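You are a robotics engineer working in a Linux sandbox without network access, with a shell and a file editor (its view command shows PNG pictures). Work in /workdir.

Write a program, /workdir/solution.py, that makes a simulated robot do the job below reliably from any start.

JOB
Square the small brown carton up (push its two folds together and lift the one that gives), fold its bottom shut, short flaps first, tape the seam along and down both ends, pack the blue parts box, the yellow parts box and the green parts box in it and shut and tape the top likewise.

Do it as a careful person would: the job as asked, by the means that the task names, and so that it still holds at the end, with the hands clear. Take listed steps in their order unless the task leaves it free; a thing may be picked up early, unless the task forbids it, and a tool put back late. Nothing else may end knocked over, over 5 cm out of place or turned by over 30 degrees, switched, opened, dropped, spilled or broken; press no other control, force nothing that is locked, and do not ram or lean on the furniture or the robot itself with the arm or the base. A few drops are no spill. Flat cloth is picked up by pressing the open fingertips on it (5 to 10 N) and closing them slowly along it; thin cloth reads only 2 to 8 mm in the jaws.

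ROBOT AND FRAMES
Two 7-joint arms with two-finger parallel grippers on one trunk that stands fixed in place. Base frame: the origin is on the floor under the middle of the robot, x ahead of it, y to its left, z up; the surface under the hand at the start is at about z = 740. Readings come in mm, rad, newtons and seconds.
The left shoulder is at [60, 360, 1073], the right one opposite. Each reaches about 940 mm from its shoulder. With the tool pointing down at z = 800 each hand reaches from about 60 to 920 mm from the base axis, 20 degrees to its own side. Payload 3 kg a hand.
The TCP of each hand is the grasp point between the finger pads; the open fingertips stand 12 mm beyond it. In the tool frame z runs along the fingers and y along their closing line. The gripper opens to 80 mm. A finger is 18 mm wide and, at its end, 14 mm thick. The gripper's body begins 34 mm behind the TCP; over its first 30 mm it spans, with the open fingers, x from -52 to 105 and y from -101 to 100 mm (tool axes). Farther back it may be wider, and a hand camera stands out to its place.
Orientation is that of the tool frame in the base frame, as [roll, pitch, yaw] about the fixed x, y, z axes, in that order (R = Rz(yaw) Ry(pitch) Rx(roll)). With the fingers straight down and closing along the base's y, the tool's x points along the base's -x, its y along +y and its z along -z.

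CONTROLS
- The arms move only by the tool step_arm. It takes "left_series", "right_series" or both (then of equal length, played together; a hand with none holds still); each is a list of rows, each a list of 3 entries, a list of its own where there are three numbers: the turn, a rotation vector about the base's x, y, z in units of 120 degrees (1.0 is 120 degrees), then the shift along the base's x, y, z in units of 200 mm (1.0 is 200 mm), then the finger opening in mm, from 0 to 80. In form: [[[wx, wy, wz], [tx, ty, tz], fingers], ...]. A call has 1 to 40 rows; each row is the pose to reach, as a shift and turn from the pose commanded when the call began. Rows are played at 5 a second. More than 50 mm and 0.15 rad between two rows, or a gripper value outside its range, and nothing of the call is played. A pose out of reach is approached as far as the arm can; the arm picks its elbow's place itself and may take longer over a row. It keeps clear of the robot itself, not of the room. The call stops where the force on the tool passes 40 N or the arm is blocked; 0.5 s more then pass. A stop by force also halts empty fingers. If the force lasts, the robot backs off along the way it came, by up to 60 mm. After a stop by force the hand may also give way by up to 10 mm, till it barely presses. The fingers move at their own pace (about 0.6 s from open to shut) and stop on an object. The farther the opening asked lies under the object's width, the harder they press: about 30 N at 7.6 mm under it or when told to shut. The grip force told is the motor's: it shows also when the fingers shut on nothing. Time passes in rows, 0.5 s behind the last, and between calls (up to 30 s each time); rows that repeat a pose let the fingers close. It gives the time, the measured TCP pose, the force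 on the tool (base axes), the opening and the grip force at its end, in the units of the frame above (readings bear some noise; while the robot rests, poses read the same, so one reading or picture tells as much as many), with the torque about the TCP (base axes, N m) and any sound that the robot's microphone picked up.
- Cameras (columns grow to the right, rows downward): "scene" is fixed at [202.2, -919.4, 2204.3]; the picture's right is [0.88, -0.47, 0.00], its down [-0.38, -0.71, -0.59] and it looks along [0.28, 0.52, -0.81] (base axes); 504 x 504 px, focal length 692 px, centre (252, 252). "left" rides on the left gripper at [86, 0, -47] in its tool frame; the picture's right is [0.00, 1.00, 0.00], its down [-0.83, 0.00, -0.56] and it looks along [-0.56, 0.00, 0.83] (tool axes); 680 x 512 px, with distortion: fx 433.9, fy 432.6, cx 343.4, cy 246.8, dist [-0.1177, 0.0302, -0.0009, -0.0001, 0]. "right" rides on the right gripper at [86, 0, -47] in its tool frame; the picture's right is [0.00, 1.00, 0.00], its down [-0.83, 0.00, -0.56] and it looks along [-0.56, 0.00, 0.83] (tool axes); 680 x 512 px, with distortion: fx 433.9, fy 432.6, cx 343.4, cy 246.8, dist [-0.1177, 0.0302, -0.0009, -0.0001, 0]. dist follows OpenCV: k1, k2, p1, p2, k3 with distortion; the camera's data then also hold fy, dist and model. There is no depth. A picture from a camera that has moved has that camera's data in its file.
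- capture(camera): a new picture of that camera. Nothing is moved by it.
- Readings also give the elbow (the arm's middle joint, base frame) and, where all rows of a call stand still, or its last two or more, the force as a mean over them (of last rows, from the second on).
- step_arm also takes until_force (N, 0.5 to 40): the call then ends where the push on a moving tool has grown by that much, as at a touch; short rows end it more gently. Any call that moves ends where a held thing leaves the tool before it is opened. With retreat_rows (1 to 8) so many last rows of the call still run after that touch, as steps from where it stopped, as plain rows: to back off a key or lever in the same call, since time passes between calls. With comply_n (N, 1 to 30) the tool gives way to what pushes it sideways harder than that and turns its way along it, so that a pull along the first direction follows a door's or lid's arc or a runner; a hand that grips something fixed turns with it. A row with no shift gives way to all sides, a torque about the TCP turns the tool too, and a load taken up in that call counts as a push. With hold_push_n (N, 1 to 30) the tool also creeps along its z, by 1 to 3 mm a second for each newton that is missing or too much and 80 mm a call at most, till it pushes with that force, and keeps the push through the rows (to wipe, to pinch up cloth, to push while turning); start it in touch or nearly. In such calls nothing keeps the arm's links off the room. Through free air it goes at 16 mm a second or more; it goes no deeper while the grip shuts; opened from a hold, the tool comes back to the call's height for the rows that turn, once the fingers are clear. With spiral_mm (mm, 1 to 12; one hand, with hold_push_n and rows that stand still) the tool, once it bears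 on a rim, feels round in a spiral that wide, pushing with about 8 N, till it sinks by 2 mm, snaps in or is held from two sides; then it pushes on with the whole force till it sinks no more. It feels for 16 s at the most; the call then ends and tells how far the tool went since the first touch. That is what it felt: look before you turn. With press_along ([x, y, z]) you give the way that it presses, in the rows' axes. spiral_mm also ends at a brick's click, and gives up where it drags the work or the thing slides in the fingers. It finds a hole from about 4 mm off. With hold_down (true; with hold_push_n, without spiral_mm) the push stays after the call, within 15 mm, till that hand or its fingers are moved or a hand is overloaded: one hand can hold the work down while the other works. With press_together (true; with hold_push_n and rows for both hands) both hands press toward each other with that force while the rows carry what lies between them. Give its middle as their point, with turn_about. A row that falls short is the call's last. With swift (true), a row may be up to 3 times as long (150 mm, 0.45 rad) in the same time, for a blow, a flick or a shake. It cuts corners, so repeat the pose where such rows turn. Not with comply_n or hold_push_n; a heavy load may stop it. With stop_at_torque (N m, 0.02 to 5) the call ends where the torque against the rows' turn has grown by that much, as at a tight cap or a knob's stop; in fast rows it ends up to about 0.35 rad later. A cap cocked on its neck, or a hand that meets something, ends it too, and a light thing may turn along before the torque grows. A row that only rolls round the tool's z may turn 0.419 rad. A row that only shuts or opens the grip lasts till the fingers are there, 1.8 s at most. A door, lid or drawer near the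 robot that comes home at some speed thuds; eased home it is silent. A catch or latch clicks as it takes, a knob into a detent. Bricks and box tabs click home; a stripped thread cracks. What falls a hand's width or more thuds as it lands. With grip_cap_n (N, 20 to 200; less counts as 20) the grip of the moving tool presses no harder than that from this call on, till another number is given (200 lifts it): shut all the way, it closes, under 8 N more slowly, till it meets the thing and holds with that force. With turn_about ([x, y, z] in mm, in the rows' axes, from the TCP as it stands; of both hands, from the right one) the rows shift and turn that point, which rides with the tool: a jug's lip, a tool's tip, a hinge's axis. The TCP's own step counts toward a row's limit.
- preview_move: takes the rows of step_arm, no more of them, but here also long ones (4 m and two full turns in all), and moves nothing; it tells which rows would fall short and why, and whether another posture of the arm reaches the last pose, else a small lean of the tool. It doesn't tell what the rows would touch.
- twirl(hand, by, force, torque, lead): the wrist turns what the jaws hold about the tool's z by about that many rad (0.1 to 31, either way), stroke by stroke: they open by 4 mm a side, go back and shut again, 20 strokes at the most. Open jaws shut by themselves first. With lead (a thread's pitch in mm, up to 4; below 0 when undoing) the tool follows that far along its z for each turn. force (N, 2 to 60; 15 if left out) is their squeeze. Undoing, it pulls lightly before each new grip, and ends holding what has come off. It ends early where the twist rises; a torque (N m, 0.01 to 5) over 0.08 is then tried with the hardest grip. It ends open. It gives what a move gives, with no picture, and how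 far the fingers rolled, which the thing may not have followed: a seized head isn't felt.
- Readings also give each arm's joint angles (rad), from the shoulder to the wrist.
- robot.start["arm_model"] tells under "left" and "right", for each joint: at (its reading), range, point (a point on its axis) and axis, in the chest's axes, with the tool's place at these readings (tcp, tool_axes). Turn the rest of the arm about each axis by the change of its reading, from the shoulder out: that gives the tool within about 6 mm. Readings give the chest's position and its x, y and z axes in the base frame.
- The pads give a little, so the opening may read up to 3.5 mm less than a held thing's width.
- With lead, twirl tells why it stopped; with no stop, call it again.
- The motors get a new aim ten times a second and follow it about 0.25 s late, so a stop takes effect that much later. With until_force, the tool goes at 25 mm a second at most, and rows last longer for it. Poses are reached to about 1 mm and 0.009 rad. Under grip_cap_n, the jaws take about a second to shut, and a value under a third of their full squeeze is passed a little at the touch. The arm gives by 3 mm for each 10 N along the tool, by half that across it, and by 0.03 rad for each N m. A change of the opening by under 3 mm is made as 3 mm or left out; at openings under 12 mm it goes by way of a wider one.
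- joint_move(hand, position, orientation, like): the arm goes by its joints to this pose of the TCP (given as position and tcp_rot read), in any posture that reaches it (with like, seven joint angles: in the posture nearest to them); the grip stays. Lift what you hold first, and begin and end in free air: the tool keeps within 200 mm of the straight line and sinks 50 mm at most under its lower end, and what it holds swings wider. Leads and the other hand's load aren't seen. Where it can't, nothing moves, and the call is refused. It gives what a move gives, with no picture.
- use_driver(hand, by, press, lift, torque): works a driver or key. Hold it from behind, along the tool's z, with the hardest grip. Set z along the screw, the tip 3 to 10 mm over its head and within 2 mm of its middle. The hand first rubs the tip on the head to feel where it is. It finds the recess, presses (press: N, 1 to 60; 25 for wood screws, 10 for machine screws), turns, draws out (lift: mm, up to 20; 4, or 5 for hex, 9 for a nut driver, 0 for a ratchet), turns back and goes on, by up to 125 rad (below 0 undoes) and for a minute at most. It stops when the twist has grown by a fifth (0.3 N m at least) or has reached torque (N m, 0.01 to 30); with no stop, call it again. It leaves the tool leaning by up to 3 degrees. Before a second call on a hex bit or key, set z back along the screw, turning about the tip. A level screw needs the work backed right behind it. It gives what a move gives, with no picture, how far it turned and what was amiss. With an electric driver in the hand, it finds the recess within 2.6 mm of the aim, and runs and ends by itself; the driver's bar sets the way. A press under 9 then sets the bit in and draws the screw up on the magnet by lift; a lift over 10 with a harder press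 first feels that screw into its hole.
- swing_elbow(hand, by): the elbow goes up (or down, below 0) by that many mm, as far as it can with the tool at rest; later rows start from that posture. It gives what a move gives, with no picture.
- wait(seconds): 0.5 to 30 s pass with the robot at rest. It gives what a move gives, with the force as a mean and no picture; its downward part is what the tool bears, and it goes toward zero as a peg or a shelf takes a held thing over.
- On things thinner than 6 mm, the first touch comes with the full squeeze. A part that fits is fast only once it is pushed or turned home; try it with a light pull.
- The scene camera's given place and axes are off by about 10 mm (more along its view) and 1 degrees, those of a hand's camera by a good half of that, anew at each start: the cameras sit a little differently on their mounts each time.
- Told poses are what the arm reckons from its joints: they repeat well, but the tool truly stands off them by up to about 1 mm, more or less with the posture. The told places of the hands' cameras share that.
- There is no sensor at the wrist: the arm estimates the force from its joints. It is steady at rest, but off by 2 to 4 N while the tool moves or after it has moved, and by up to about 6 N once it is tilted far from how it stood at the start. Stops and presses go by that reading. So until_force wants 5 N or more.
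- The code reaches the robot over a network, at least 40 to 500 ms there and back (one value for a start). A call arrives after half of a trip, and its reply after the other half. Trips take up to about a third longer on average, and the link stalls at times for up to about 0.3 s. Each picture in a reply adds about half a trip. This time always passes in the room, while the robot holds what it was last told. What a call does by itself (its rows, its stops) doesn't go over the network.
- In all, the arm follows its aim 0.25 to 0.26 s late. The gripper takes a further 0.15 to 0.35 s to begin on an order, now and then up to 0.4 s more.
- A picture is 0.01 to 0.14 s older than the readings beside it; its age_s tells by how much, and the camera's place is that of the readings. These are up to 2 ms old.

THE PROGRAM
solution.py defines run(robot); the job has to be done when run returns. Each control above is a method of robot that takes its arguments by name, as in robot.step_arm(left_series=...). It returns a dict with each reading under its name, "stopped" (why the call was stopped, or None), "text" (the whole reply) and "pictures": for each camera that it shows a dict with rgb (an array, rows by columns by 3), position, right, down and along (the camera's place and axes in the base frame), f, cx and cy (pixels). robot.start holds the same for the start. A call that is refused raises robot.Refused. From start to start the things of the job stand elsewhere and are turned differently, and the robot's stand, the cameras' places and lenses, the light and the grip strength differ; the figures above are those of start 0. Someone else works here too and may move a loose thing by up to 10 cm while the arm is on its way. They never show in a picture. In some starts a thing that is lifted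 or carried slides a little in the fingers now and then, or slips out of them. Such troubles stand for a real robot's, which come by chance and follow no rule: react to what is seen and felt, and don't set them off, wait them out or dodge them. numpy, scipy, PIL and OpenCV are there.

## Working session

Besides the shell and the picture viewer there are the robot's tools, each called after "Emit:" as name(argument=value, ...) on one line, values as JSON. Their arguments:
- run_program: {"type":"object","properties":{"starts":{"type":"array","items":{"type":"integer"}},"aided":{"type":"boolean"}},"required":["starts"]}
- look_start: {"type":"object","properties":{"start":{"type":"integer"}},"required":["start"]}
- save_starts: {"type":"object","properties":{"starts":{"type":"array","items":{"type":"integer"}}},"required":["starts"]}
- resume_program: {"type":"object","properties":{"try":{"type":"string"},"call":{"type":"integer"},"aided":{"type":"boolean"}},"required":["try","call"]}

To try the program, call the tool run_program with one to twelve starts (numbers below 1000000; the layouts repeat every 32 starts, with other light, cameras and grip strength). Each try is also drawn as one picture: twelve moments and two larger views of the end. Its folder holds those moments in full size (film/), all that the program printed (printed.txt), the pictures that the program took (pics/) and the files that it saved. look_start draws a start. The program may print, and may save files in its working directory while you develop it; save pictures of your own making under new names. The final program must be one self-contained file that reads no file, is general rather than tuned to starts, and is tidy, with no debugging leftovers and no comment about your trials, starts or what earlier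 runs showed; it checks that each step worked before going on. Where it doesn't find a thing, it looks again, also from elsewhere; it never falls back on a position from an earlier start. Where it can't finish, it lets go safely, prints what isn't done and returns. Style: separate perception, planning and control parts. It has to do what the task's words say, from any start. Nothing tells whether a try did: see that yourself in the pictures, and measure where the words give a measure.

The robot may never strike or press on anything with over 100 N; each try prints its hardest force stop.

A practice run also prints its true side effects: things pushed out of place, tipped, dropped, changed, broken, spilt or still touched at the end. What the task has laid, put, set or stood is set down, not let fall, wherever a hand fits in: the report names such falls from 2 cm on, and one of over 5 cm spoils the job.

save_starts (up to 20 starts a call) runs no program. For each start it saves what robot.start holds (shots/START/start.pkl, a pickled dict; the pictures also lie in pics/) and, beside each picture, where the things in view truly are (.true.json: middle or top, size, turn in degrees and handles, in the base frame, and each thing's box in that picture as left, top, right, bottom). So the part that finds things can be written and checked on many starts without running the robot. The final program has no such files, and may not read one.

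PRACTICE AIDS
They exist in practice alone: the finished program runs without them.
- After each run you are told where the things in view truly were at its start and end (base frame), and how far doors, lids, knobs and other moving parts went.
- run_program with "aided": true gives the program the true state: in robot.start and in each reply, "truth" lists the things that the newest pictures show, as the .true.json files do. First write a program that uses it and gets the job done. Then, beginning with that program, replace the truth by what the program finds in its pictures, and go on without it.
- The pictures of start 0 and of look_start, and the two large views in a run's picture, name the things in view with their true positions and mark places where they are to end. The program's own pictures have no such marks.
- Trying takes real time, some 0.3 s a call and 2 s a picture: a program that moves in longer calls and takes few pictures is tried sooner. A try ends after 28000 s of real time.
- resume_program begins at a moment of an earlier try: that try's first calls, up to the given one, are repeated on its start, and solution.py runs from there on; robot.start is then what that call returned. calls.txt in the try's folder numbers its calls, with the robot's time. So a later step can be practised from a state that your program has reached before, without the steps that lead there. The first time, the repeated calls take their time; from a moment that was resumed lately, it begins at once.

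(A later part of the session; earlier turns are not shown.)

```bash
mkdir -p /workdir/dev && cd /workdir && cat > dev/base.py <<'E'
import time, pickle, os
import numpy as np
import cv2
from scipy.spatial.transform import Rotation as Rot
np.set_printoptions(precision=1, suppress=True, linewidth=160)
A = lambda *a: np.array(a, float)
X, Y, Z = np.eye(3)
def unit(v):
    v = np.asarray(v, float); return v / np.linalg.norm(v)
def rot(axis, deg):
    return Rot.from_rotvec(unit(axis) * np.radians(deg)).as_matrix()
def tool(z, x):
    z = unit(z); x = np.asarray(x, float); x = unit(x - z * (x @ z))
    return np.column_stack([x, np.cross(z, x), z])
DOWN = tool(-Z, -X)
CAM_P = A(86, 0, -47)
CAM_R = np.column_stack([A(0, 1, 0), unit([-0.8268, 0, -0.5625]), unit([-0.5625, 0, 0.8268])])
def cam_pose(eye, target, down):
    al = unit(np.asarray(target, float) - eye); d = np.asarray(down, float); d = unit(d - al * (d @ al))
    Rc = np.column_stack([np.cross(d, al), d, al])
    R = Rc @ CAM_R.T
    return np.asarray(eye, float) - R @ CAM_P, R

class Bot:
    def __init__(s, robot):
        s.r = robot; s.last = robot.start; s.n = 0
        s.cmd = {h: s.meas(h) for h in ('left', 'right')}
        s.gap = {h: (80.0 if s.last[h + '_finger_gap'] > 78 else (0.0 if s.last[h+'_finger_force'] > 5 else s.last[h + '_finger_gap'])) for h in ('left', 'right')}
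    def meas(s, h):
        return np.array(s.last[h + '_position'], float), Rot.from_euler('xyz', s.last[h + '_tcp_rot']).as_matrix()
    def F(s, h): return np.array(s.last[h + '_contact_force'])
    def play(s, paths, **kw):
        """paths: hand -> list of (p,R,gap)"""
        n = len(next(iter(paths.values())))
        for i in range(0, n, 40):
            a = {}
            for h, path in paths.items():
                p0, R0 = s.cmd[h]
                a[h + '_series'] = [[list(map(float, Rot.from_matrix(R @ R0.T).as_rotvec() / np.radians(120))), list(map(float, (p - p0) / 200)), float(g)] for p, R, g in path[i:i + 40]]
            t0 = time.time()
            s.last = s.r.step_arm(**a, **kw); s.n += 1
            for h, path in paths.items():
                p, R, g = path[i:i + 40][-1]
                s.gap[h] = g
                s.cmd[h] = s.meas(h) if s.last['stopped'] else (p, R)
                if not s.last['stopped'] and np.linalg.norm(s.meas(h)[0] - p) > 6:
                    print('  off', h, s.meas(h)[0], p)
            if s.last['stopped']:
                print('  stopped:', s.last['stopped']); break
        return s.last
    def move(s, step=40, ang=0.12, hold=0, **kw):
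        goals = {h: kw.pop(h) for h in ('left', 'right') if h in kw}
        ways = {h: (g if isinstance(g, list) else [g]) for h, g in goals.items()}
        m = max(len(w) for w in ways.values())
        cur = {h: (*s.cmd[h], s.gap[h]) for h in ways}
        paths = {h: [] for h in ways}
        for k in range(m):
            nxt = {}; n = 1
            for h, w in ways.items():
                g = list(w[min(k, len(w) - 1)]) + [None] * 2
                nxt[h] = tuple(cur[h][j] if g[j] is None else g[j] for j in range(3))
                n = max(n, int(np.ceil(np.linalg.norm(nxt[h][0] - cur[h][0]) / step)), int(np.ceil(Rot.from_matrix(nxt[h][1] @ cur[h][1].T).magnitude() / ang)))
            for h in ways:
                (p0, R0, g0), (p1, R1, g1) = cur[h], nxt[h]
                rv = Rot.from_matrix(R1 @ R0.T).as_rotvec()
                for i in range(1, n + 1):
                    paths[h].append((p0 + (np.asarray(p1, float) - p0) * i / n, Rot.from_rotvec(rv * i / n).as_matrix() @ R0, g1))
                cur[h] = (np.asarray(p1, float), R1, g1)
        for h in ways: paths[h] += [paths[h][-1]] * hold
        return s.play(paths, **kw)
    def snap(s, cam, name=None):
        s.last = r = s.r.capture(camera=cam); s.n += 1
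        pic = r['pictures'][cam]
        if name:
            pickle.dump(dict(pic=pic, truth=r.get('truth'), read={k: v for k, v in r.items() if k not in ('pictures', 'truth')}), open(name + '.pkl', 'wb'))
            cv2.imwrite(name + '.png', pic['rgb'][..., ::-1])
        return pic
    def say(s, tag=''):
        print(f"[{s.n}] t={s.last['t']:.1f}", tag, *[f"| {h[0]} p{s.meas(h)[0]} F{s.F(h)} g{s.last[h+'_finger_gap']:.1f}/{s.last[h+'_finger_force']:.0f}" for h in ('left', 'right')])

def ray(pic, uv):
    uv = np.atleast_2d(np.asarray(uv, float))
    K = np.array([[pic['f'], 0, pic['cx']], [0, pic.get('fy', pic['f']), pic['cy']], [0, 0, 1]])
    n = cv2.undistortPoints(uv[:, None], K, np.asarray(pic.get('dist', np.zeros(5)), float))[:, 0]
    return n[:, :1] * np.asarray(pic['right']) + n[:, 1:] * np.asarray(pic['down']) + np.asarray(pic['along'])
def onz(pic, uv, z):
    d = ray(pic, uv); o = np.asarray(pic['position'])
    return o + d * ((z - o[2]) / d[:, 2:])
def proj(pic, P):
    P = np.atleast_2d(P) - np.asarray(pic['position'])
    c = P @ np.column_stack([pic['right'], pic['down'], pic['along']])
    x, y = c[:, 0] / c[:, 2], c[:, 1] / c[:, 2]
    k1, k2, p1, p2, k3 = pic.get('dist', np.zeros(5))
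    r2 = x * x + y * y; g = 1 + k1 * r2 + k2 * r2 ** 2 + k3 * r2 ** 3
    return np.column_stack([pic['f'] * (x * g + 2 * p1 * x * y + p2 * (r2 + 2 * x * x)) + pic['cx'], pic.get('fy', pic['f']) * (y * g + p1 * (r2 + 2 * y * y) + 2 * p2 * x * y) + pic['cy']])
E
python3 - <<'E'
import sys; sys.path.insert(0,'/workdir/dev')
from base import *
s=pickle.load(open('/workdir/shots/0/start.pkl','rb'))
p=s['pictures']['scene']
for n,uv,z in [('roll',(406,389),797),('handle end',(347,449),775),('handle top',(391,417),775),('roller',(461,386),797),('corner',(336,500),740),('board l',(330,213),740),('board r',(423,332),740),('cartonfr',(300,391),752),('cartonbr',(399,341),752),('tableedge',(200,272),740)]:
    print(n,onz(p,uv,z))
E
```

```text
roll [[ 814.1 -496.9  797. ]]
handle end [[ 632.3 -544.   775. ]]
handle top [[ 755.8 -529.1  775. ]]
roller [[ 925.4 -548.5  797. ]]
corner [[ 563.4 -615.7  740. ]]
board l [[963.4  46.6 740. ]]
board r [[ 963.3 -376.9  740. ]]
cartonfr [[ 618.8 -373.7  752. ]]
cartonbr [[ 891.9 -374.2  752. ]]
tableedge [[564.3  37.8 740. ]]
```

```bash
cd /workdir && cat > dev/mk.sh <<'E'
#!/bin/bash
# usage: mk.sh file1 file2 ... -> solution.py
cd /workdir/dev; cat base.py "$@" > ../solution.py; python3 -m py_compile ../solution.py
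E
chmod +x dev/mk.sh; cat > dev/e1.py <<'E'
def run(robot):
    b = Bot(robot)
    print(os.getcwd(), os.listdir('.'), os.path.exists('/workdir/dev/base.py'))
    G = A(780, -525, 770)
    def look(name, eye, tgt, down, h='right'):
        p, R = cam_pose(eye, tgt, down)
        t=time.time()
        r = b.move(**{h: (p, R)}, hold=2)
        print(name, list(r.get('pictures', {})), time.time()-t)
        b.say(name); b.snap(h, name)
        return r
    r = look('g_top', A(760, -520, 1100), G, X)
    print(r['text']); print({k: v for k, v in r.items() if k not in ('text', 'pictures')})
    look('g_top2', A(830, -540, 1000), A(860,-540,770), X)
    look('g_top3', A(680, -540, 1000), A(710,-540,770), X)
    look('g_front', A(520, -540, 950), G, X+Z)
    look('g_left', A(800, -330, 930), A(830,-540,770), Z)
    look('g_left2', A(900, -400, 900), A(880,-550,770), Z)
    look('g_top4', A(760, -520, 1100), G, X)
    look('g_right', A(780, -750, 930), A(810,-540,770), -Z)
    look('g_top5', A(760, -520, 1100), G, X)
    look('board', A(680, -170, 1100), A(1030,-170,860), Z)
    b.snap('scene', 'scene')
E
dev/mk.sh e1.py
```

```text
(no output)
```

Emit:
run_program(starts=[0], aided=true)

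```text
start 0: the program ran to its end; ended at 30 s after 21 calls; force stops 0; side effects: none; picture: runs/004_start0/film.png
truly, at the start (base frame, mm): small brown carton middle [730.0, -100.0, 742.0], turned -90.0 degrees; blue parts box middle [637.0, 227.0, 760.0], turned 119.0 degrees; small brown carton inside top [685.0, -100.0, 828.0], turned -90.0 degrees; yellow parts box middle [662.0, 92.0, 760.0], turned 39.0 degrees; green parts box middle [856.0, 103.0, 760.0], turned -52.0 degrees; small brown carton back bottom flap middle [636.0, -270.0, 752.0], turned to 0.0 degrees (shut 90.0, open 0.0); red button middle [640.0, 380.0, 746.0], turned -90.0 degrees; small brown carton front bottom flap middle [636.0, -100.0, 742.0], turned to 0.0 degrees (shut 90.0, open 0.0); small brown carton left bottom flap middle [640.0, -65.0, 749.0], turned to 0.0 degrees (shut 90.0, open 0.0); small brown carton back wall middle [730.0, -270.0, 752.0], turned to 178.0 degrees (shut 90.0, open 0.0); cream shaft socket middle [633.0, 459.0, 750.0], turned -80.0 degrees; small brown carton left wall middle [730.0, -65.0, 749.0], turned to 2.0 degrees (shut 90.0, open 0.0); blue upper shell middle [760.0, 360.0, 750.0], turned 5.0 degrees; white catch middle [699.0, 465.0, 745.0], turned -105.0 degrees; small brown carton back top flap middle [824.0, -270.0, 752.0], turned to 0.0 degrees (shut 90.0, open 0.0); small brown carton front top flap middle [824.0, -100.0, 742.0], turned to 0.0 degrees (shut 90.0, open 0.0)
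truly, at the end (base frame, mm): small brown carton middle [730.0, -100.0, 742.0], turned -90.0 degrees; blue parts box middle [637.0, 227.0, 760.0], turned 119.0 degrees; small brown carton inside top [685.0, -100.0, 828.0], turned -90.0 degrees; yellow parts box middle [662.0, 92.0, 760.0], turned 39.0 degrees; green parts box middle [856.0, 103.0, 760.0], turned -52.0 degrees; red button middle [640.0, 380.0, 746.0], turned -90.0 degrees; cream shaft socket middle [633.0, 459.0, 750.0], turned -80.0 degrees; blue upper shell middle [760.0, 360.0, 750.0], turned 5.0 degrees; white catch middle [699.0, 465.0, 745.0], turned -105.0 degrees; small brown carton left bottom flap middle [640.0, -65.0, 749.0], turned to 0.0 degrees (shut 90.0, open 0.0); yellow lock block middle [620.0, 555.0, 748.0], turned -70.0 degrees; steel spring middle [695.0, 545.0, 744.0], turned -90.0 degrees; small brown carton front bottom flap middle [636.0, -100.0, 742.0], turned to 0.0 degrees (shut 90.0, open 0.0); small brown carton left wall middle [730.0, -65.0, 749.0], turned to 2.0 degrees (shut 90.0, open 0.0)
truly, parts that move: small brown carton back bottom flap turns from 90 (shut) to 0 (open) degrees: 0 at the start, 0 to 0 on the way, 0 at the end; small brown carton front bottom flap turns from 90 (shut) to 0 (open) degrees: 0 at the start, 0 to 0 on the way, 0 at the end; small brown carton left bottom flap turns from 90 (shut) to 0 (open) degrees: 0 at the start, 0 to 0 on the way, 0 at the end; small brown carton back wall turns from 90 (shut) to 0 (open) degrees: 178 at the start, 178 to 178 on the way, 178 at the end; small brown carton left wall turns from 90 (shut) to 0 (open) degrees: 2 at the start, 2 to 2 on the way, 2 at the end; small brown carton back top flap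 turns from 90 (shut) to 0 (open) degrees: 0 at the start, 0 to 0 on the way, 0 at the end; small brown carton front top flap turns from 90 (shut) to 0 (open) degrees: 0 at the start, 0 to 0 on the way, 0 at the end; small brown carton right wall turns from 90 (shut) to 0 (open) degrees: 2 at the start, 2 to 2 on the way, 2 at the end
5.0], 'size': [26.0, 14.0, 10.0], 'yaw': -105.0, 'tilt': 0, 'foot_top_z': [740.0, 750.0]}, {'name': 'small brown carton left bottom flap', 'centre': [640.0, -65.0, 749.0], 'handles': [[605.0, -92.0, 750.0]], 'moves': 'turns', 'axis': [0.0, -1.0, 0.03], 'pivot': [683.0, -65.0, 749.0], 'now': 0.0, 'shut_open': [90.0, 0.0]}, {'name': 'yellow lock block', 'centre': [620.0, 555.0, 748.0], 'size': [12.0, 18.0, 17.0], 'yaw': -70.0, 'tilt': 0, 'foot_top_z': [740.0, 757.0]}, {'name': 'leaflet', 'centre': [1024.0, -185.0, 873.0], 'size': [420.0, 193.0, 265.0], 'yaw': -90.0, 'tilt': 0, 'foot_top_z': [740.0, 1005.0]}]}
  off right [ 753.6 -444.4 1015.6] [ 885.6 -540.   919.3]
g_top2 [] 0.28473663330078125
[3] t=3.8 g_top2 | l p[513.5 238.  992.5] F[-0.3 -1.  -0.2] g80.0/0 | r p[ 753.6 -444.4 1015.6] F[-0.9  1.1  2.1] g80.0/0
  off right [ 603.4 -444.8 1015.4] [ 735.6 -540.   919.3]
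g_top3 [] 0.7278485298156738
[5] t=6.2 g_top3 | l p[513.4 237.9 992.5] F[ 0.  -0.8  0.3] g80.0/0 | r p[ 603.4 -444.8 1015.4] F[-0.4  2.6  0.8] g80.0/0
  off right [ 484.7 -440.7 1033.3] [ 617.1 -536.3  937.1]
g_front [] 0.7623312473297119
[7] t=8.6 g_front | l p[513.4 238.  992.5] F[0.  0.  0.4] g80.0/0 | r p[ 484.7 -440.7 1033.3] F[2.6 0.7 0.5] g80.0/0
  off right [ 681.2 -329.7 1009.3] [ 813.7 -425.6  913.1]
g_left [] 1.0914475917816162
[9] t=12.3 g_left | l p[513.5 238.1 992.6] F[-0.7  0.7  0.9] g80.0/0 | r p[ 681.2 -329.7 1009.3] F[ 2.  -0.8  1.7] g80.0/0
  off right [ 755.5 -399.   972.7] [ 887.4 -494.4  877. ]
g_left2 [] 0.4918808937072754
[11] t=13.9 g_left2 | l p[513.6 237.9 992.6] F[-1.   0.3  0.5] g80.0/0 | r p[ 755.5 -399.   972.7] F[-0.1  0.4  0.8] g80.0/0
  off right [ 677.9 -425.4 1111.8] [ 809.9 -521.3 1015.6]
g_top4 [] 0.9800019264221191
[13] t=18.1 g_top4 | l p[513.4 238.  992.6] F[-0.3  0.6  1.4] g80.0/0 | r p[ 677.9 -425.4 1111.8] F[-0.7  0.   0.7] g80.0/0
  off right [ 653.8 -612.3  937.8] [ 786.  -707.7  841.8]
g_right [] 1.2894461154937744
[15] t=22.4 g_right | l p[513.6 237.7 992.5] F[0.4 0.4 0.7] g80.0/0 | r p[ 653.8 -612.3  937.8] F[-2.4  0.4  1.8] g80.0/0
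  off right [ 677.5 -425.3 1112. ] [ 809.9 -521.3 1015.6]
g_top5 [] 1.0389575958251953
[17] t=26.6 g_top5 | l p[513.6 237.8 992.5] F[0.1 0.5 0. ] g80.0/0 | r p[ 677.5 -425.3 1112. ] F[-0.1 -0.5  0.8] g80.0/0
  off right [ 645.   -73.7 1183.6] [ 777.2 -170.  1087.5]
board [] 0.7841291427612305
[19] t=29.7 board | l p[513.6 237.8 992.6] F[-0.2 -0.4  0. ] g80.0/0 | r p[ 645.   -73.7 1183.6] F[ 0.7 -2.5  0.2] g80.0/0
```

```bash
cd /workdir; cut -c1-700 runs/004_start0/printed.txt | head -40; ls runs/004_start0 runs/004_start0/pics; head -5 runs/004_start0/calls.txt | cut -c1-600; grep -o "{'name': 'tape[^}]*}" runs/004_start0/printed.txt | head
```

```text
/workdir/runs/004_start0 ['.link', 'solution.py', 'printed.txt', 'pics'] True
  off right [ 751.6 -443.9 1019.6] [ 809.9 -521.3 1015.6]
g_top [] 1.256066083908081
[1] t=3.0 g_top | l p[513.5 238.  992.6] F[-0.5 -0.7 -0.1] g80.0/0 | r p[ 751.6 -443.9 1019.6] F[-0.6  0.8  0. ] g80.0/0
t: 3.0
left_position: [513.5, 238.0, 992.6]
left_tcp_rot: [3.142, 0.0, -3.14]
left_contact_force: [-0.5, -0.7, -0.1]
left_moment: [0.15, -0.12, -0.03]
left_finger_gap: 80.0
left_finger_force: 0.1
left_joint angles: [0.178, -0.127, 0.084, 2.435, 0.016, 0.833, 0.253]
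left_elbow: [100.0, 346.1, 1397.1]
right_position: [751.6, -443.9, 1019.6]
right_tcp_rot: [-3.131, -0.415, 3.137]
right_contact_force: [-0.6, 0.8, 0.0]
right_moment: [-0.04, -0.16, 0.09]
right_finger_gap: 80.0
right_finger_force: 0.1
right_joint angles: [-0.084, 1.061, -0.066, 0.492, -0.003, 1.998, -0.124]
right_elbow: [375.0, -392.0, 1155.0]
right hand out of reach, approached as far as the arm can: row 9 (row 9: the arm is stretched; short by 20.0 mm and 0.017 rad)
right joints allow a turn about the tool's z of: [2.269, -3.491]
chest position: [0.0, -0.1, 1073.0]
chest axes: [[1.0, 0.0, 0.0], [0.0, 1.0, 0.0], [0.0, 0.0, 1.0]]
{'stopped': None, 't': 3.0, 'left_position': [513.5, 238.0, 992.6], 'left_tcp_rot': [3.142, 0.0, -3.14], 'left_contact_force': [-0.5, -0.7, -0.1], 'left_moment': [0.15, -0.12, -0.03], 'left_finger_gap': 80.0, 'left_finger_force': 0.1, 'left_joint angles': [0.178, -0.127, 0.084, 2.435, 0.016, 0.833, 0.253], 'left_elbow': [100.0, 346.1, 1397.1], 'right_position': [751.6, -443.9, 1019.6], 'right_tcp_rot': [-3.131, -0.415, 3.137], 'right_contact_force': [-0.6, 0.8, 0.0], 'right_moment': [-0.04, -0.16, 0.09], 'right_finger_gap': 80.0, 'right_finger_force': 0.1, 'right_joint angles': [-0.084, 1.061, -0.066, 0.492, -0.003, 1.998, -0.124], 'right_elbow': [375.0, -392.0, 1155.0], 'right hand out of r
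  off right [ 753.6 -444.4 1015.6] [ 885.6 -540.   919.3]
g_top2 [] 0.28473663330078125
[3] t=3.8 g_top2 | l p[513.5 238.  992.5] F[-0.3 -1.  -0.2] g80.0/0 | r p[ 753.6 -444.4 1015.6] F[-0.9  1.1  2.1] g80.0/0
  off right [ 603.4 -444.8 1015.4] [ 735.6 -540.   919.3]
g_top3 [] 0.7278485298156738
[5] t=6.2 g_top3 | l p[513.4 237.9 992.5] F[ 0.  -0.8  0.3] g80.0/0 | r p[ 603.4 -444.8 1015.4] F[-0.4  2.6  0.8] g80.0/0
  off right [ 484.7 -440.7 1033.3] [ 617.1 -536.3  937.1]
g_front [] 0.7623312473297119
[7] t=8.6 g_front | l p[513.4 238.  992.5] F[0.  0.  0.4] g80.0/0 | r p[ 484.7 -440.7 1033.3] F[2.6 0.7 0.5] g80.0/0
  off right [ 681.2 -329.7 1009.3] [ 813.7 -425.6  913.1]
g_left [] 1.0914475917816162
[9] t=12.3 g_left | l p[513.5 238.1 992.6] F[-0.7  0.7  0.9] g80.0/0 | r p[ 681.2 -329.7 1009.3] F[ 2.  -0.8  1.7] g80.0/0
  off right [ 755.5 -399.   972.7] [ 887.4 -494.4  877. ]
g_left2 [] 0.4918808937072754
runs/004_start0:
board.pkl
board.png
calls.txt
film
film.png
g_front.pkl
g_front.png
g_left.pkl
g_left.png
g_left2.pkl
g_left2.png
g_right.pkl
g_right.png
g_top.pkl
g_top.png
g_top2.pkl
g_top2.png
g_top3.pkl
g_top3.png
g_top4.pkl
g_top4.png
g_top5.pkl
g_top5.png
pics
printed.txt
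scene.pkl
scene.png
solution.py

runs/004_start0/pics:
000_left.json
000_left.png
000_right.json
000_right.png
000_scene.json
000_scene.png
002_right.json
002_right.png
004_right.json
004_right.png
007_right.json
007_right.png
009_right.json
009_right.png
012_right.json
012_right.png
014_right.json
014_right.png
017_right.json
017_right.png
019_right.json
019_right.png
022_right.json
022_right.png
024_right.json
024_right.png
025_scene.json
025_scene.png
1 3.0 s step_arm
2 3.0 s capture
3 3.8 s step_arm
4 3.8 s capture
5 6.2 s step_arm
```

```bash
cd /workdir; cat > dev/mont.py <<'E'
import sys
from PIL import Image, ImageDraw
# usage: mont.py out cols scale files...
out,cols,sc=sys.argv[1],int(sys.argv[2]),float(sys.argv[3])
fs=sys.argv[4:]
ims=[Image.open(f).convert('RGB') for f in fs]
w=int(max(m.width for m in ims)*sc);h=int(max(m.height for m in ims)*sc)
W=Image.new('RGB',(w*cols,h*((len(ims)+cols-1)//cols)))
for i,(m,f) in enumerate(zip(ims,fs)):
    m=m.resize((int(m.width*sc),int(m.height*sc)),Image.LANCZOS)
    d=ImageDraw.Draw(m); t=f.split('/')[-1][:-4]; d.rectangle((0,0,6*len(t)+4,12),fill='black'); d.text((2,0),t,fill='yellow')
    W.paste(m,((i%cols)*w,(i//cols)*h))
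W.save(out)
E
cd runs/004_start0; python3 ../../dev/mont.py ../../pics/m.png 3 1 g_top.png g_top2.png g_front.png g_left.png g_left2.png g_right.png
```

```text
(no output)
```

View /workdir/pics/m.png

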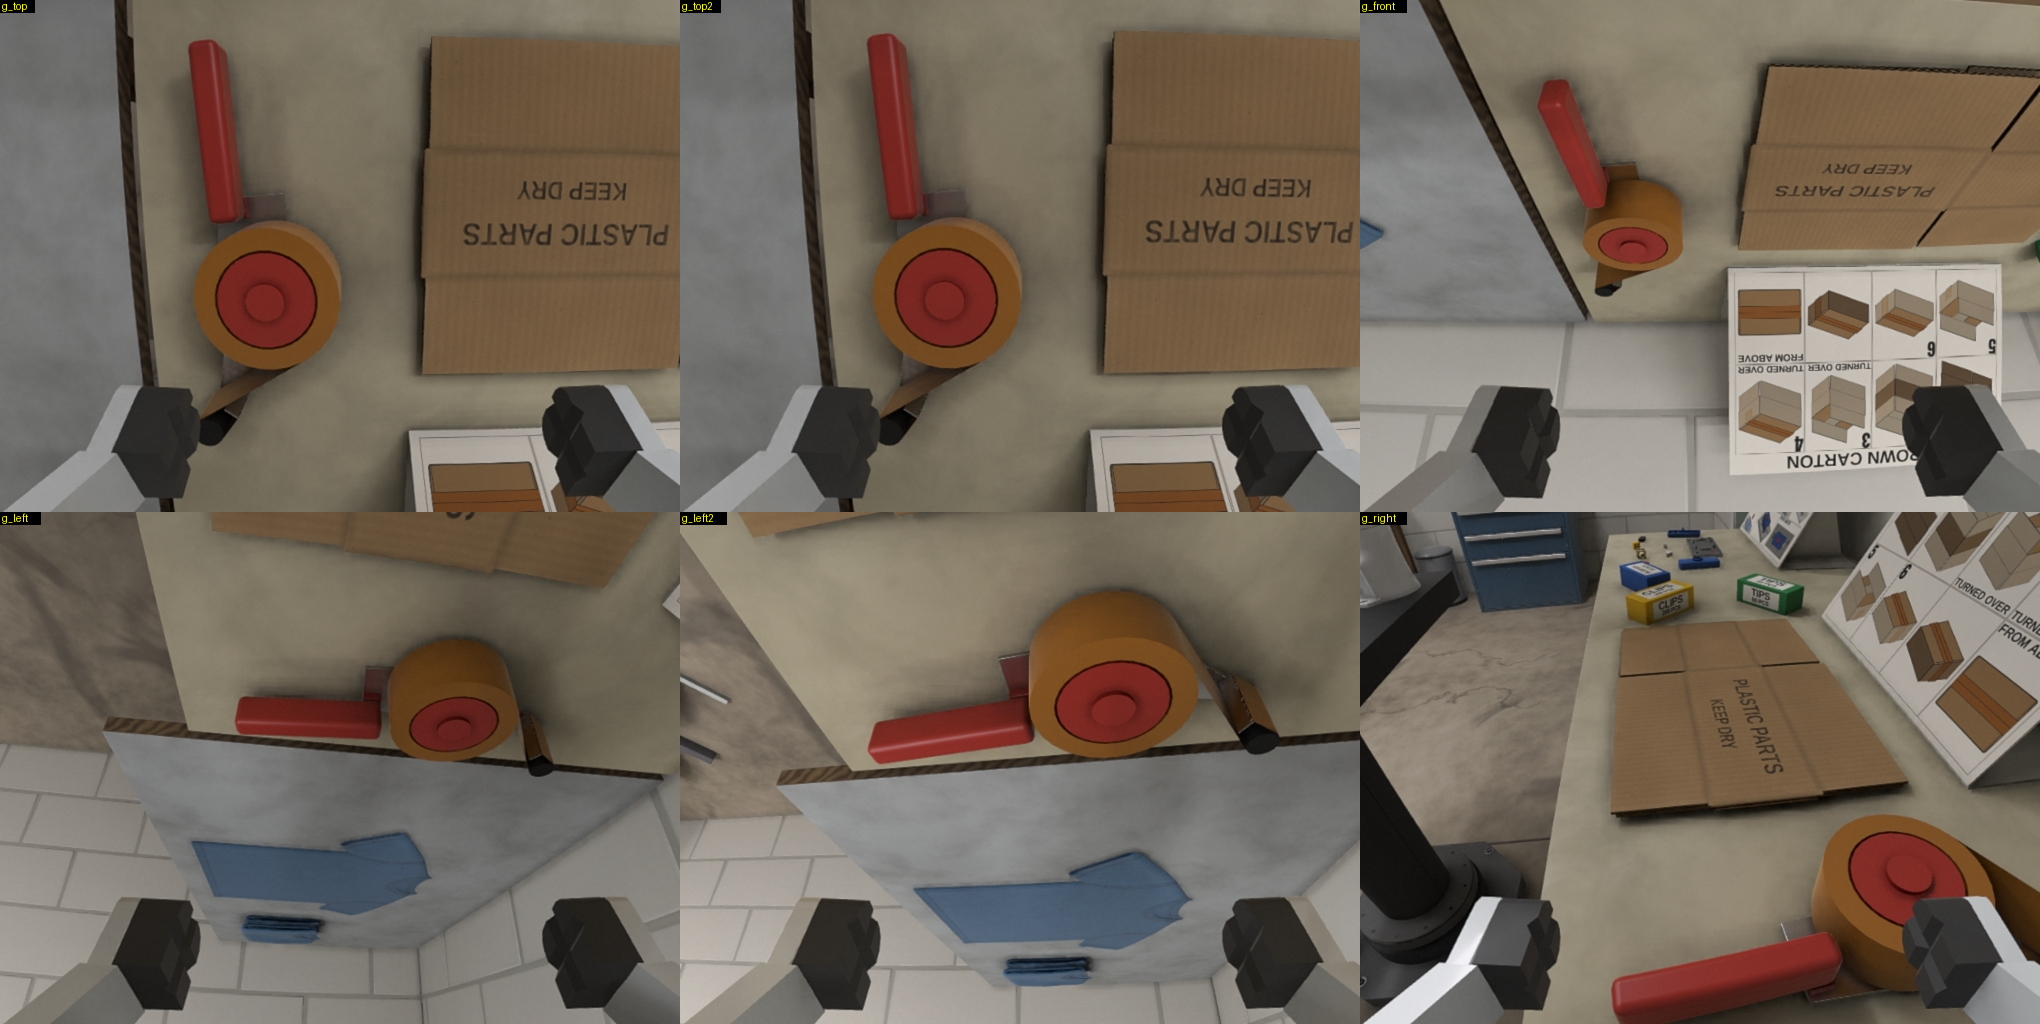

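View /workdir/runs/004_start0/board.png

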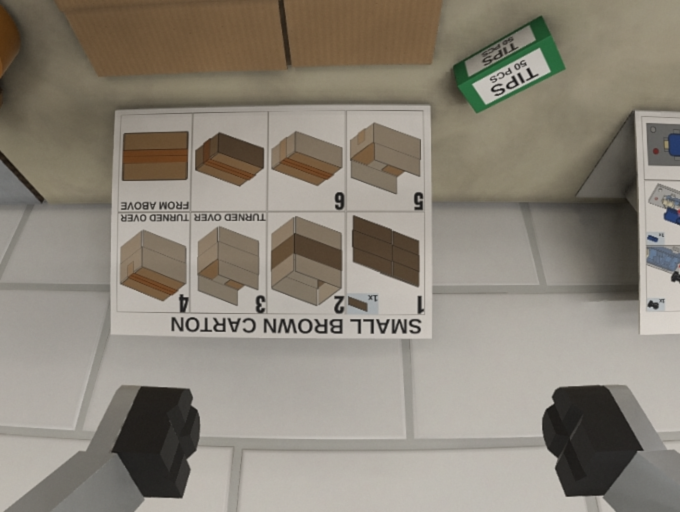

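```bash
cd /workdir; cat > dev/kin.py <<'E'
# offline arm model
import numpy as np, pickle
from scipy.spatial.transform import Rotation as Rot
M = pickle.load(open('/workdir/shots/0/start.pkl','rb'))['arm_model']
CH = np.array([0,0,1073.])
def rv(a,t):
    K=np.array([[0,-a[2],a[1]],[a[2],0,-a[0]],[-a[1],a[0],0]]); return np.eye(3)+np.sin(t)*K+(1-np.cos(t))*K@K
class Arm:
    def __init__(s,h):
        m=M[h]; s.h=h; s.at=np.array(m['at']); s.rg=np.array(m['range']); s.pt=np.array(m['point'])+CH; s.ax=np.array(m['axis']); s.ax/=np.linalg.norm(s.ax,axis=1)[:,None]
        s.tcp=np.array(m['tcp'])+CH; s.R=np.array(m['tool_axes']).T
    def fk(s,q,full=False):
        R=np.eye(3); t=np.zeros(3); P=[];W=[]
        for i in range(7):
            P.append(R@s.pt[i]+t); W.append(R@s.ax[i])
            Ri=rv(s.ax[i],q[i]-s.at[i]); t=t+R@(s.pt[i]-Ri@s.pt[i]); R=R@Ri
        p=R@s.tcp+t
        return (p,R@s.R,np.array(P),np.array(W)) if full else (p,R@s.R)
    def ik(s,p,R,q0=None,it=80,pull=0.05):
        q=np.array(s.at if q0 is None else q0,float); lo=s.rg[:,0]+.02; hi=s.rg[:,1]-.02; hi=hi.copy(); lo=lo.copy(); lo[3]=0.49
        for k in range(it):
            pp,RR,P,W=s.fk(q,True)
            e=np.r_[(p-pp)/300,Rot.from_matrix(R@RR.T).as_rotvec()]
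            if np.linalg.norm(e)<1e-3 and k>3: break
            J=np.vstack([np.cross(W,pp-P).T/300,W.T])
            n=np.linalg.norm(e)
            if n>.3: e=e*.3/n
            act=np.ones(7,bool)
            for _ in range(3):
                Ja=J*act
                Jp=Ja.T@np.linalg.inv(Ja@Ja.T+1e-3*np.eye(6))
                mid=(lo+hi)/2; u=(q-mid)/((hi-lo)/2)
                dq=Jp@e+(np.eye(7)-Jp@Ja)@(-pull*u**5*act if k<it*0.6 else np.zeros(7))
                bad=((q+dq>hi)|(q+dq<lo))&act
                if not bad.any(): break
                act&=~bad
            q=np.clip(q+dq,lo,hi)
        pp,RR=s.fk(q)
        return q,np.linalg.norm(p-pp),Rot.from_matrix(R@RR.T).magnitude()
    def best(s,p,R,n=12,seed=0):
        rng=np.random.default_rng(seed); out=[]
        for i in range(n):
            q0=s.at if i==0 else np.clip(s.at+rng.normal(size=7)*np.array([.8,.6,1,.5,1.2,.7,1.5]),s.rg[:,0]+.1,s.rg[:,1]-.1)
            q,e,a=s.ik(p,R,q0)
            if e<1.5 and a<.01:
                m=np.min(np.minimum(q-s.rg[:,0],s.rg[:,1]-q)); out.append((m,q))
        out.sort(key=lambda x:-x[0]); return out
ARM={h:Arm(h) for h in('left','right')}
E
python3 - <<'E'
import sys; sys.path.insert(0,'/workdir/dev')
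from base import *; from kin import *
np.set_printoptions(precision=2)
p,R=ARM['right'].fk([-0.084, 1.061, -0.066, 0.492, -0.003, 1.998, -0.124]); print(p,Rot.from_matrix(R).as_euler('xyz'))
p,R,P,W=ARM['right'].fk([-0.084, 1.061, -0.066, 0.492, -0.003, 1.998, -0.124],True); print(P, np.linalg.norm(P[4]-P[0]))
for q4 in (.3,.4,.467,.6,.8,1): 
    P=ARM['right'].fk([0,1,0,q4,0,2,0],True)[2]; print(q4,np.linalg.norm(P[4]-P[0]))
L=lambda n: pickle.load(open(f'/workdir/runs/004_start0/{n}.pkl','rb'))['pic']
def tri(obs):
    Am=np.zeros((3,3));b=np.zeros(3)
    for pic,uv in obs:
        d=unit(ray(pic,uv)[0]); Pm=np.eye(3)-np.outer(d,d); Am+=Pm;b+=Pm@pic['position']
    x=np.linalg.solve(Am,b); return x,[np.linalg.norm(proj(p,x)-uv).round(1) for p,uv in obs]
t,f,l,l2,r=[L(n) for n in('g_top','g_front','g_left','g_left2','g_right')]
print('hub',tri([(t,(264,302)),(f,(272,248)),(l,(454,218)),(l2,(433,198)),(r,(548,362))]))
print('roller',tri([(t,(211,431)),(f,(246,290)),(l,(541,255)),(l2,(580,228))]))
print('hend',tri([(t,(202,42)),(f,(192,84)),(l,(237,217)),(l2,(190,238)),(r,(257,476))]))
print('htop',tri([(t,(223,219)),(f,(235,204)),(l,(379,218)),(l2,(350,215)),(r,(470,428))]))
print('plate',tri([(t,(284,193)),(f,(275,162)),(l,(366,154)),(l2,(320,145)),(r,(421,412))]))
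E
cd runs/004_start0; python3 - <<'E'
from PIL import Image
W=Image.new('RGB',(1500,700))
W.paste(Image.open('g_left2.png').crop((460,90,620,270)).resize((620,700),Image.BICUBIC),(0,0))
W.paste(Image.open('g_top2.png').crop((170,320,310,460)).resize((700,700),Image.BICUBIC),(700,0))
W.save('../../pics/c.png')
E
```

```text
[ 751.72 -444.47 1020.58] [-3.13 -0.41  3.13]
[[  60.   -360.   1073.  ]
 [  60.   -360.   1073.  ]
 [ 334.79 -383.13 1227.21]
 [ 374.39 -391.96 1155.39]
 [ 754.82 -431.17 1245.03]
 [ 754.82 -431.17 1245.03]
 [ 791.88 -443.64 1112.16]] 719.3268550503345
0.3 716.8924933196023
0.4 718.979955686642
0.467 719.3818703945819
0.6 717.8087033109274
0.8 709.5268323629399
1 694.2192858709266
hub (array([ 796.48, -508.07,  794.4 ]), [np.float64(9.9), np.float64(3.8), np.float64(4.2), np.float64(5.3), np.float64(7.8)])
roller (array([ 902.44, -552.59,  794.79]), [np.float64(4.0), np.float64(2.6), np.float64(3.2), np.float64(4.5)])
hend (array([ 606.63, -549.82,  774.98]), [np.float64(7.7), np.float64(17.7), np.float64(11.9), np.float64(5.1), np.float64(10.6)])
htop (array([ 737.49, -538.  ,  778.46]), [np.float64(9.8), np.float64(3.3), np.float64(4.6), np.float64(4.6), np.float64(4.4)])
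plate (array([ 720.4 , -500.03,  738.18]), [np.float64(9.7), np.float64(4.4), np.float64(3.6), np.float64(6.8), np.float64(6.3)])
```

View /workdir/pics/c.png

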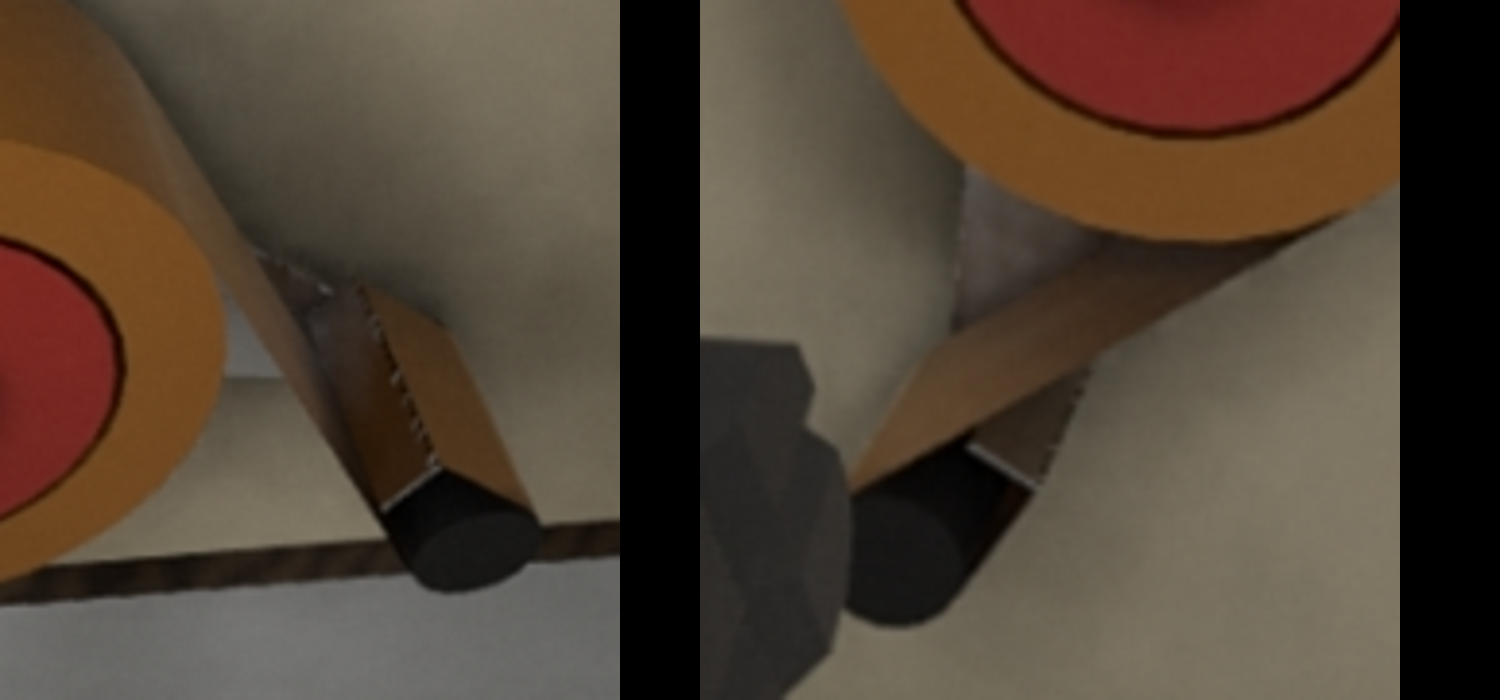

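```bash
cd /workdir; python3 - <<'E'
import re
s=open('dev/base.py').read()
s=s.replace("""            for h, path in paths.items():
                p, R, g = path[i:i + 40][-1]
                s.gap[h] = g
                s.cmd[h] = s.meas(h) if s.last['stopped'] else (p, R)
""","""            short = [f'{k}: {v}' for k, v in s.last.items() if 'out of reach' in k]
            if short and not s.last['stopped']: s.last['stopped'] = 'short ' + str(short)
            ex = [f'{k}: {v}' for k, v in s.last.items() if not (k.startswith(('left_', 'right_', 'chest')) or 'joints allow' in k or 'out of reach' in k or k in ('t', 'text', 'pictures', 'truth', 'stopped'))]
            if ex: print('  extra', ex)
            for h, path in paths.items():
                p, R, g = path[i:i + 40][-1]
                s.gap[h] = g
                s.cmd[h] = s.meas(h) if s.last['stopped'] else (p, R)
""")
s=s.replace("""def ray(pic""","""    def truth(s, tag='', cams=('scene',), name=None):
        T = {}
        for c in cams:
            s.snap(c, name and f'{name}_{c[0]}')
            tr = s.last.get('truth') or []
            for x in (tr['things'] if isinstance(tr, dict) else tr): T[x['name'].replace('small brown carton', 'C').strip()] = x
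        c = T.get('C', {})
        ab = lambda n: ''.join(w[0] for w in n.split()[1:])
        print('   T', tag, c.get('centre'), 'yaw', c.get('yaw'), 'tilt', c.get('tilt'), ' '.join(f"{ab(n)}={x['now']:.0f}" for n, x in sorted(T.items()) if 'now' in x), [n for n in T if 'tape' in n])
        return T

def ray(pic""").replace("\n\n    def truth","\n    def truth")
open('dev/base.py','w').write(s)
E
cat > dev/e2.py <<'E'
def run(robot):
    b = Bot(robot)
    # left: camera outward (+y), lean 15 deg
    RL = rot(X, -15) @ tool(-Z, Y)
    RL = rot(Y, -15) @ RL
    RL = tool(A(0, -0.26, -0.966), Y)
    RR = tool(A(0, 0, -1), -Y)
    print(b.r.preview_move(left_series=[[[0,0,0],[0,0,0],80]])['text'])
    b.move(left=(A(715, 45, 830), RL, 30), right=(A(730, -420, 830), RR, 30), hold=1); b.say('above')
    b.truth('start', ('scene', 'left', 'right'), 'a0')
    b.move(right=(A(730, -415, 745),), until_force=6); b.say('r touch')
    zr = b.meas('right')[0][2]
    b.move(right=(A(730, -415, zr + 2.5),))
    b.move(left=(A(715, 42, 745),), until_force=6); b.say('l touch')
    zl = b.meas('left')[0][2]
    b.move(left=(A(715, 42, zl + 1.5),))
    b.move(left=(A(715, 27, zl + 1.5),)); b.say('l in')
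    b.truth('l in')
    b.move(right=(A(730, -385, zr + 2.5),), until_force=8, step=2); b.say('r in')
    T = b.truth('r in', ('scene', 'left', 'right'), 'a1')
    p0 = b.meas('right')[0]
    prev = 2
    for th in (5, 10, 20, 30, 40, 50, 60):
        path = []
        for a in np.radians(np.linspace(prev, th, 4)[1:]):
            path.append((p0 + A(0, 170 * (1 - np.cos(a)) + 1, 170 * (np.sin(a) - np.sin(np.radians(2)))), RR, 30))
        prev = th
        b.play({'right': path}); b.say(f'th {th}')
        b.truth(th, name=f'b{th}')
    b.snap('left', 'b_l'); b.snap('right', 'b_r')
E
dev/mk.sh e2.py
```

```text
(no output)
```

Emit:
run_program(starts=[10], aided=true)

```text
start 10: the program crashed; ended at 20 s after 15 calls; force stops 0; side effects: pc carton left is still touched; picture: runs/005_start10/film.png
truly, at the start (base frame, mm): small brown carton middle [730.0, -100.0, 742.0], turned -90.0 degrees; blue parts box middle [915.0, 106.0, 760.0], turned 109.0 degrees; small brown carton inside top [685.0, -100.0, 828.0], turned -90.0 degrees; yellow parts box middle [658.0, 217.0, 760.0], turned 137.0 degrees; green parts box middle [815.0, 119.0, 760.0], turned 89.0 degrees; small brown carton back bottom flap middle [636.0, -270.0, 752.0], turned to 0.0 degrees (shut 90.0, open 0.0); small brown carton right bottom flap middle [640.0, -305.0, 745.0], turned to -0.0 degrees (shut 90.0, open 0.0); small brown carton back wall middle [730.0, -270.0, 752.0], turned to 178.0 degrees (shut 90.0, open 0.0); small brown carton right wall middle [730.0, -305.0, 745.0], turned to 2.0 degrees (shut 90.0, open 0.0); small brown carton front bottom flap middle [636.0, -100.0, 742.0], turned to 0.0 degrees (shut 90.0, open 0.0); small brown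 carton left bottom flap middle [640.0, -65.0, 749.0], turned to 0.0 degrees (shut 90.0, open 0.0); red button middle [640.0, 380.0, 746.0], turned -90.0 degrees; small brown carton back top flap middle [824.0, -270.0, 752.0], turned to 0.0 degrees (shut 90.0, open 0.0); small brown carton right top flap middle [820.0, -305.0, 745.0], turned to -0.0 degrees (shut 90.0, open 0.0); cream shaft socket middle [633.0, 459.0, 750.0], turned -80.0 degrees; small brown carton left wall middle [730.0, -65.0, 749.0], turned to 2.0 degrees (shut 90.0, open 0.0)
truly, at the end (base frame, mm): small brown carton middle [730.0, -100.0, 742.0], turned -90.0 degrees; blue parts box middle [915.0, 106.0, 760.0], turned 109.0 degrees; small brown carton inside top [685.0, -100.0, 828.0], turned -90.0 degrees; yellow parts box middle [658.0, 217.0, 760.0], turned 137.0 degrees; green parts box middle [815.0, 119.0, 760.0], turned 89.0 degrees; small brown carton right wall middle [730.0, -305.0, 745.0], turned to 2.0 degrees (shut 90.0, open 0.0); small brown carton left wall middle [730.0, -65.0, 749.0], turned to 2.0 degrees (shut 90.0, open 0.0); small brown carton left bottom flap middle [640.0, -65.0, 749.0], turned to 0.0 degrees (shut 90.0, open 0.0); red tape gun middle [754.0, -523.0, 769.0], turned 5.0 degrees; small brown carton back wall middle [730.0, -270.0, 752.0], turned to 178.0 degrees (shut 90.0, open 0.0); small brown carton right bottom flap middle [640.0, -305.0, 745.0], turned to -0.0 degrees (shut 90.0, open 0.0); small brown carton right top flap middle [820.0, -305.0, 745.0], turned to -0.0 degrees (shut 90.0, open 0.0); small brown carton left top flap middle [820.0, -65.0, 749.0], turned to 0.0 degrees (shut 90.0, open 0.0); small brown carton front bottom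 flap middle [636.0, -100.0, 742.0], turned to 0.0 degrees (shut 90.0, open 0.0); small brown carton back bottom flap middle [636.0, -270.0, 752.0], turned to 0.0 degrees (shut 90.0, open 0.0); small brown carton back top flap middle [824.0, -270.0, 752.0], turned to 0.0 degrees (shut 90.0, open 0.0)
truly, parts that move: small brown carton back bottom flap turns from 90 (shut) to 0 (open) degrees: 0 at the start, 0 to 0 on the way, 0 at the end; small brown carton right bottom flap turns from 90 (shut) to 0 (open) degrees: -0 at the start, -0 to -0 on the way, -0 at the end; small brown carton back wall turns from 90 (shut) to 0 (open) degrees: 178 at the start, 178 to 178 on the way, 178 at the end; small brown carton right wall turns from 90 (shut) to 0 (open) degrees: 2 at the start, 2 to 2 on the way, 2 at the end; small brown carton front bottom flap turns from 90 (shut) to 0 (open) degrees: 0 at the start, 0 to 0 on the way, 0 at the end; small brown carton left bottom flap turns from 90 (shut) to 0 (open) degrees: 0 at the start, 0 to 0 on the way, 0 at the end; small brown carton back top flap turns from 90 (shut) to 0 (open) degrees: 0 at the start, 0 to 0 on the way, 0 at the end; small brown carton right top flap turns from 90 (shut) to 0 (open) degrees: -0 at the start, -0 to -0 on the way, -0 at the end
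2 -0.8] g30.1/0
   T start [730.0, -100.0, 742.0] yaw -90.0 tilt 0 bbf=0 btf=0 bw=178 fbf=0 ftf=0 lbf=0 ltf=0 lw=2 rbf=-0 rtf=-0 rw=2 ['red tape gun']
  extra ["stopped in row 3 (right hand): the force on the tool changed by as much as was asked; the commanded pose now lies on the row's line, as far along as the tool got"]
  stopped: stopped in row 3 (right hand): the force on the tool changed by as much as was asked; the commanded pose now lies on the row's line, as far along as the tool got
[5] t=9.1 r touch | l p[715.1  45.2 829.8] F[ 0.3 -0.7 -0.8] g30.1/0 | r p[ 729.4 -416.3  753.2] F[-0.2  2.   0.2] g29.8/0
  extra ["stopped in row 3 (left hand): the force on the tool changed by as much as was asked; the commanded pose now lies on the row's line, as far along as the tool got"]
  stopped: stopped in row 3 (left hand): the force on the tool changed by as much as was asked; the commanded pose now lies on the row's line, as far along as the tool got
[7] t=14.2 l touch | l p[714.4  42.4 753.7] F[-0.2 -0.7  1. ] g30.1/0 | r p[ 729.8 -415.   755.5] F[ 0.   1.8 -0.2] g30.1/0
[9] t=16.0 l in | l p[715.1  27.3 756.1] F[0.1 0.4 0.8] g29.8/0 | r p[ 730.  -414.6  755.6] F[ 0.1  1.4 -0.6] g30.1/0
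   T l in [730.0, -103.0, 742.0] yaw -90.0 tilt 0 bbf=0 btf=0 bw=178 fbf=0 lbf=0 ltf=0 lw=2 rbf=-0 rtf=-0 rw=2 ['red tape gun']
  extra ["stopped in row 11 (right hand): the force on the tool changed by as much as was asked; the commanded pose now lies on the row's line, as far along as the tool got"]
  stopped: stopped in row 11 (right hand): the force on the tool changed by as much as was asked; the commanded pose now lies on the row's line, as far along as the tool got
[11] t=19.2 r in | l p[715.4  29.1 756.8] F[ 0.7 -1.3  1.8] g30.1/0 | r p[ 729.4 -400.5  755.4] F[ 1.   1.  -0.7] g30.1/0
   T r in [730.0, -100.0, 742.0] yaw -90.0 tilt 0 bbf=0 btf=0 bw=178 fbf=0 lbf=0 ltf=0 lw=2 rbf=-0 rtf=-0 rw=2 ['red tape gun']
Traceback (most recent call last):
  File "solution.py", line 130, in run
    p0 = b.meas('right')[0]
         ~~~~~~^^^^^^^^^
  File "solution.py", line 30, in meas
    return np.array(s.last[h + '_position'], float), Rot.from_euler('xyz', s.last[h + '_tcp_rot']).as_matrix()
                    ~~~~~~^^^^^^^^^^^^^^^^^
KeyError: 'right_position'
```

```bash
cd /workdir; python3 - <<'E'
s=open('dev/base.py').read()
s=s.replace("s.last = r = s.r.capture(camera=cam); s.n += 1","s.cap = r = s.r.capture(camera=cam); s.n += 1")
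s=s.replace("read={k: v for k, v in r.items() if k not in ('pictures', 'truth')}","read={k: v for k, v in s.last.items() if k not in ('pictures', 'truth')}")
s=s.replace("tr = s.last.get('truth')","tr = s.cap.get('truth')")
s=s.replace("or k in ('t', 'text'","or k.startswith('stopped') or k in ('t', 'text'")
s=s.replace("print('  stopped:', s.last['stopped']); break","print('  stopped:', s.last['stopped'][:110]); break")
s=s.replace(", [n for n in T if 'tape' in n])",")")
open('dev/base.py','w').write(s)
E
cat > dev/e2.py <<'E'
def run(robot):
    b = Bot(robot)
    RR = b.cmd['right'][1]
    print(robot.start.keys())
    p0 = b.meas('right')[0]
    prev = 2
    for th in (5, 10, 20, 30, 40, 50, 60):
        path = []
        for a in np.radians(np.linspace(prev, th, 4)[1:]):
            path.append((p0 + A(0, 170 * (1 - np.cos(a)) + 2, 170 * (np.sin(a) - np.sin(np.radians(2)))), RR, 30))
        prev = th
        b.play({'right': path}); b.say(f'th {th}')
        b.truth(th, name=f'b{th}')
    b.snap('left', 'b_l'); b.snap('right', 'b_r')
E
dev/mk.sh e2.py; cat runs/005_start10/calls.txt | tr '\n' ';'; python3 -c "
import pickle
for c in 'slr':
  for x in pickle.load(open(f'runs/005_start10/a1_{c}.pkl','rb'))['truth']:
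    if 'tape' in x['name']: print(x)
"
```

```text
1 0.2 s preview_move;2 3.9 s step_arm;3 4.1 s capture;4 4.4 s capture;5 4.8 s capture;6 9.1 s step_arm;7 10.0 s step_arm;8 14.2 s step_arm;9 15.1 s step_arm;10 16.0 s step_arm;11 16.2 s capture;12 19.2 s step_arm;13 19.4 s capture;14 19.8 s capture;15 20.1 s capture;{'name': 'red tape gun', 'centre': [754.0, -523.0, 769.0], 'size': [307.0, 125.0, 58.0], 'yaw': 5.0, 'tilt': 0, 'foot_top_z': [740.0, 798.0], 'handles': [[662.0, -548.0, 769.0]]}
{'name': 'red tape gun', 'centre': [754.0, -523.0, 769.0], 'size': [307.0, 125.0, 58.0], 'yaw': 5.0, 'tilt': 0, 'foot_top_z': [740.0, 798.0], 'handles': [[662.0, -548.0, 769.0]]}
{'name': 'red tape gun', 'centre': [754.0, -523.0, 769.0], 'size': [307.0, 125.0, 58.0], 'yaw': 5.0, 'tilt': 0, 'foot_top_z': [740.0, 798.0], 'handles': [[662.0, -548.0, 769.0]]}
```

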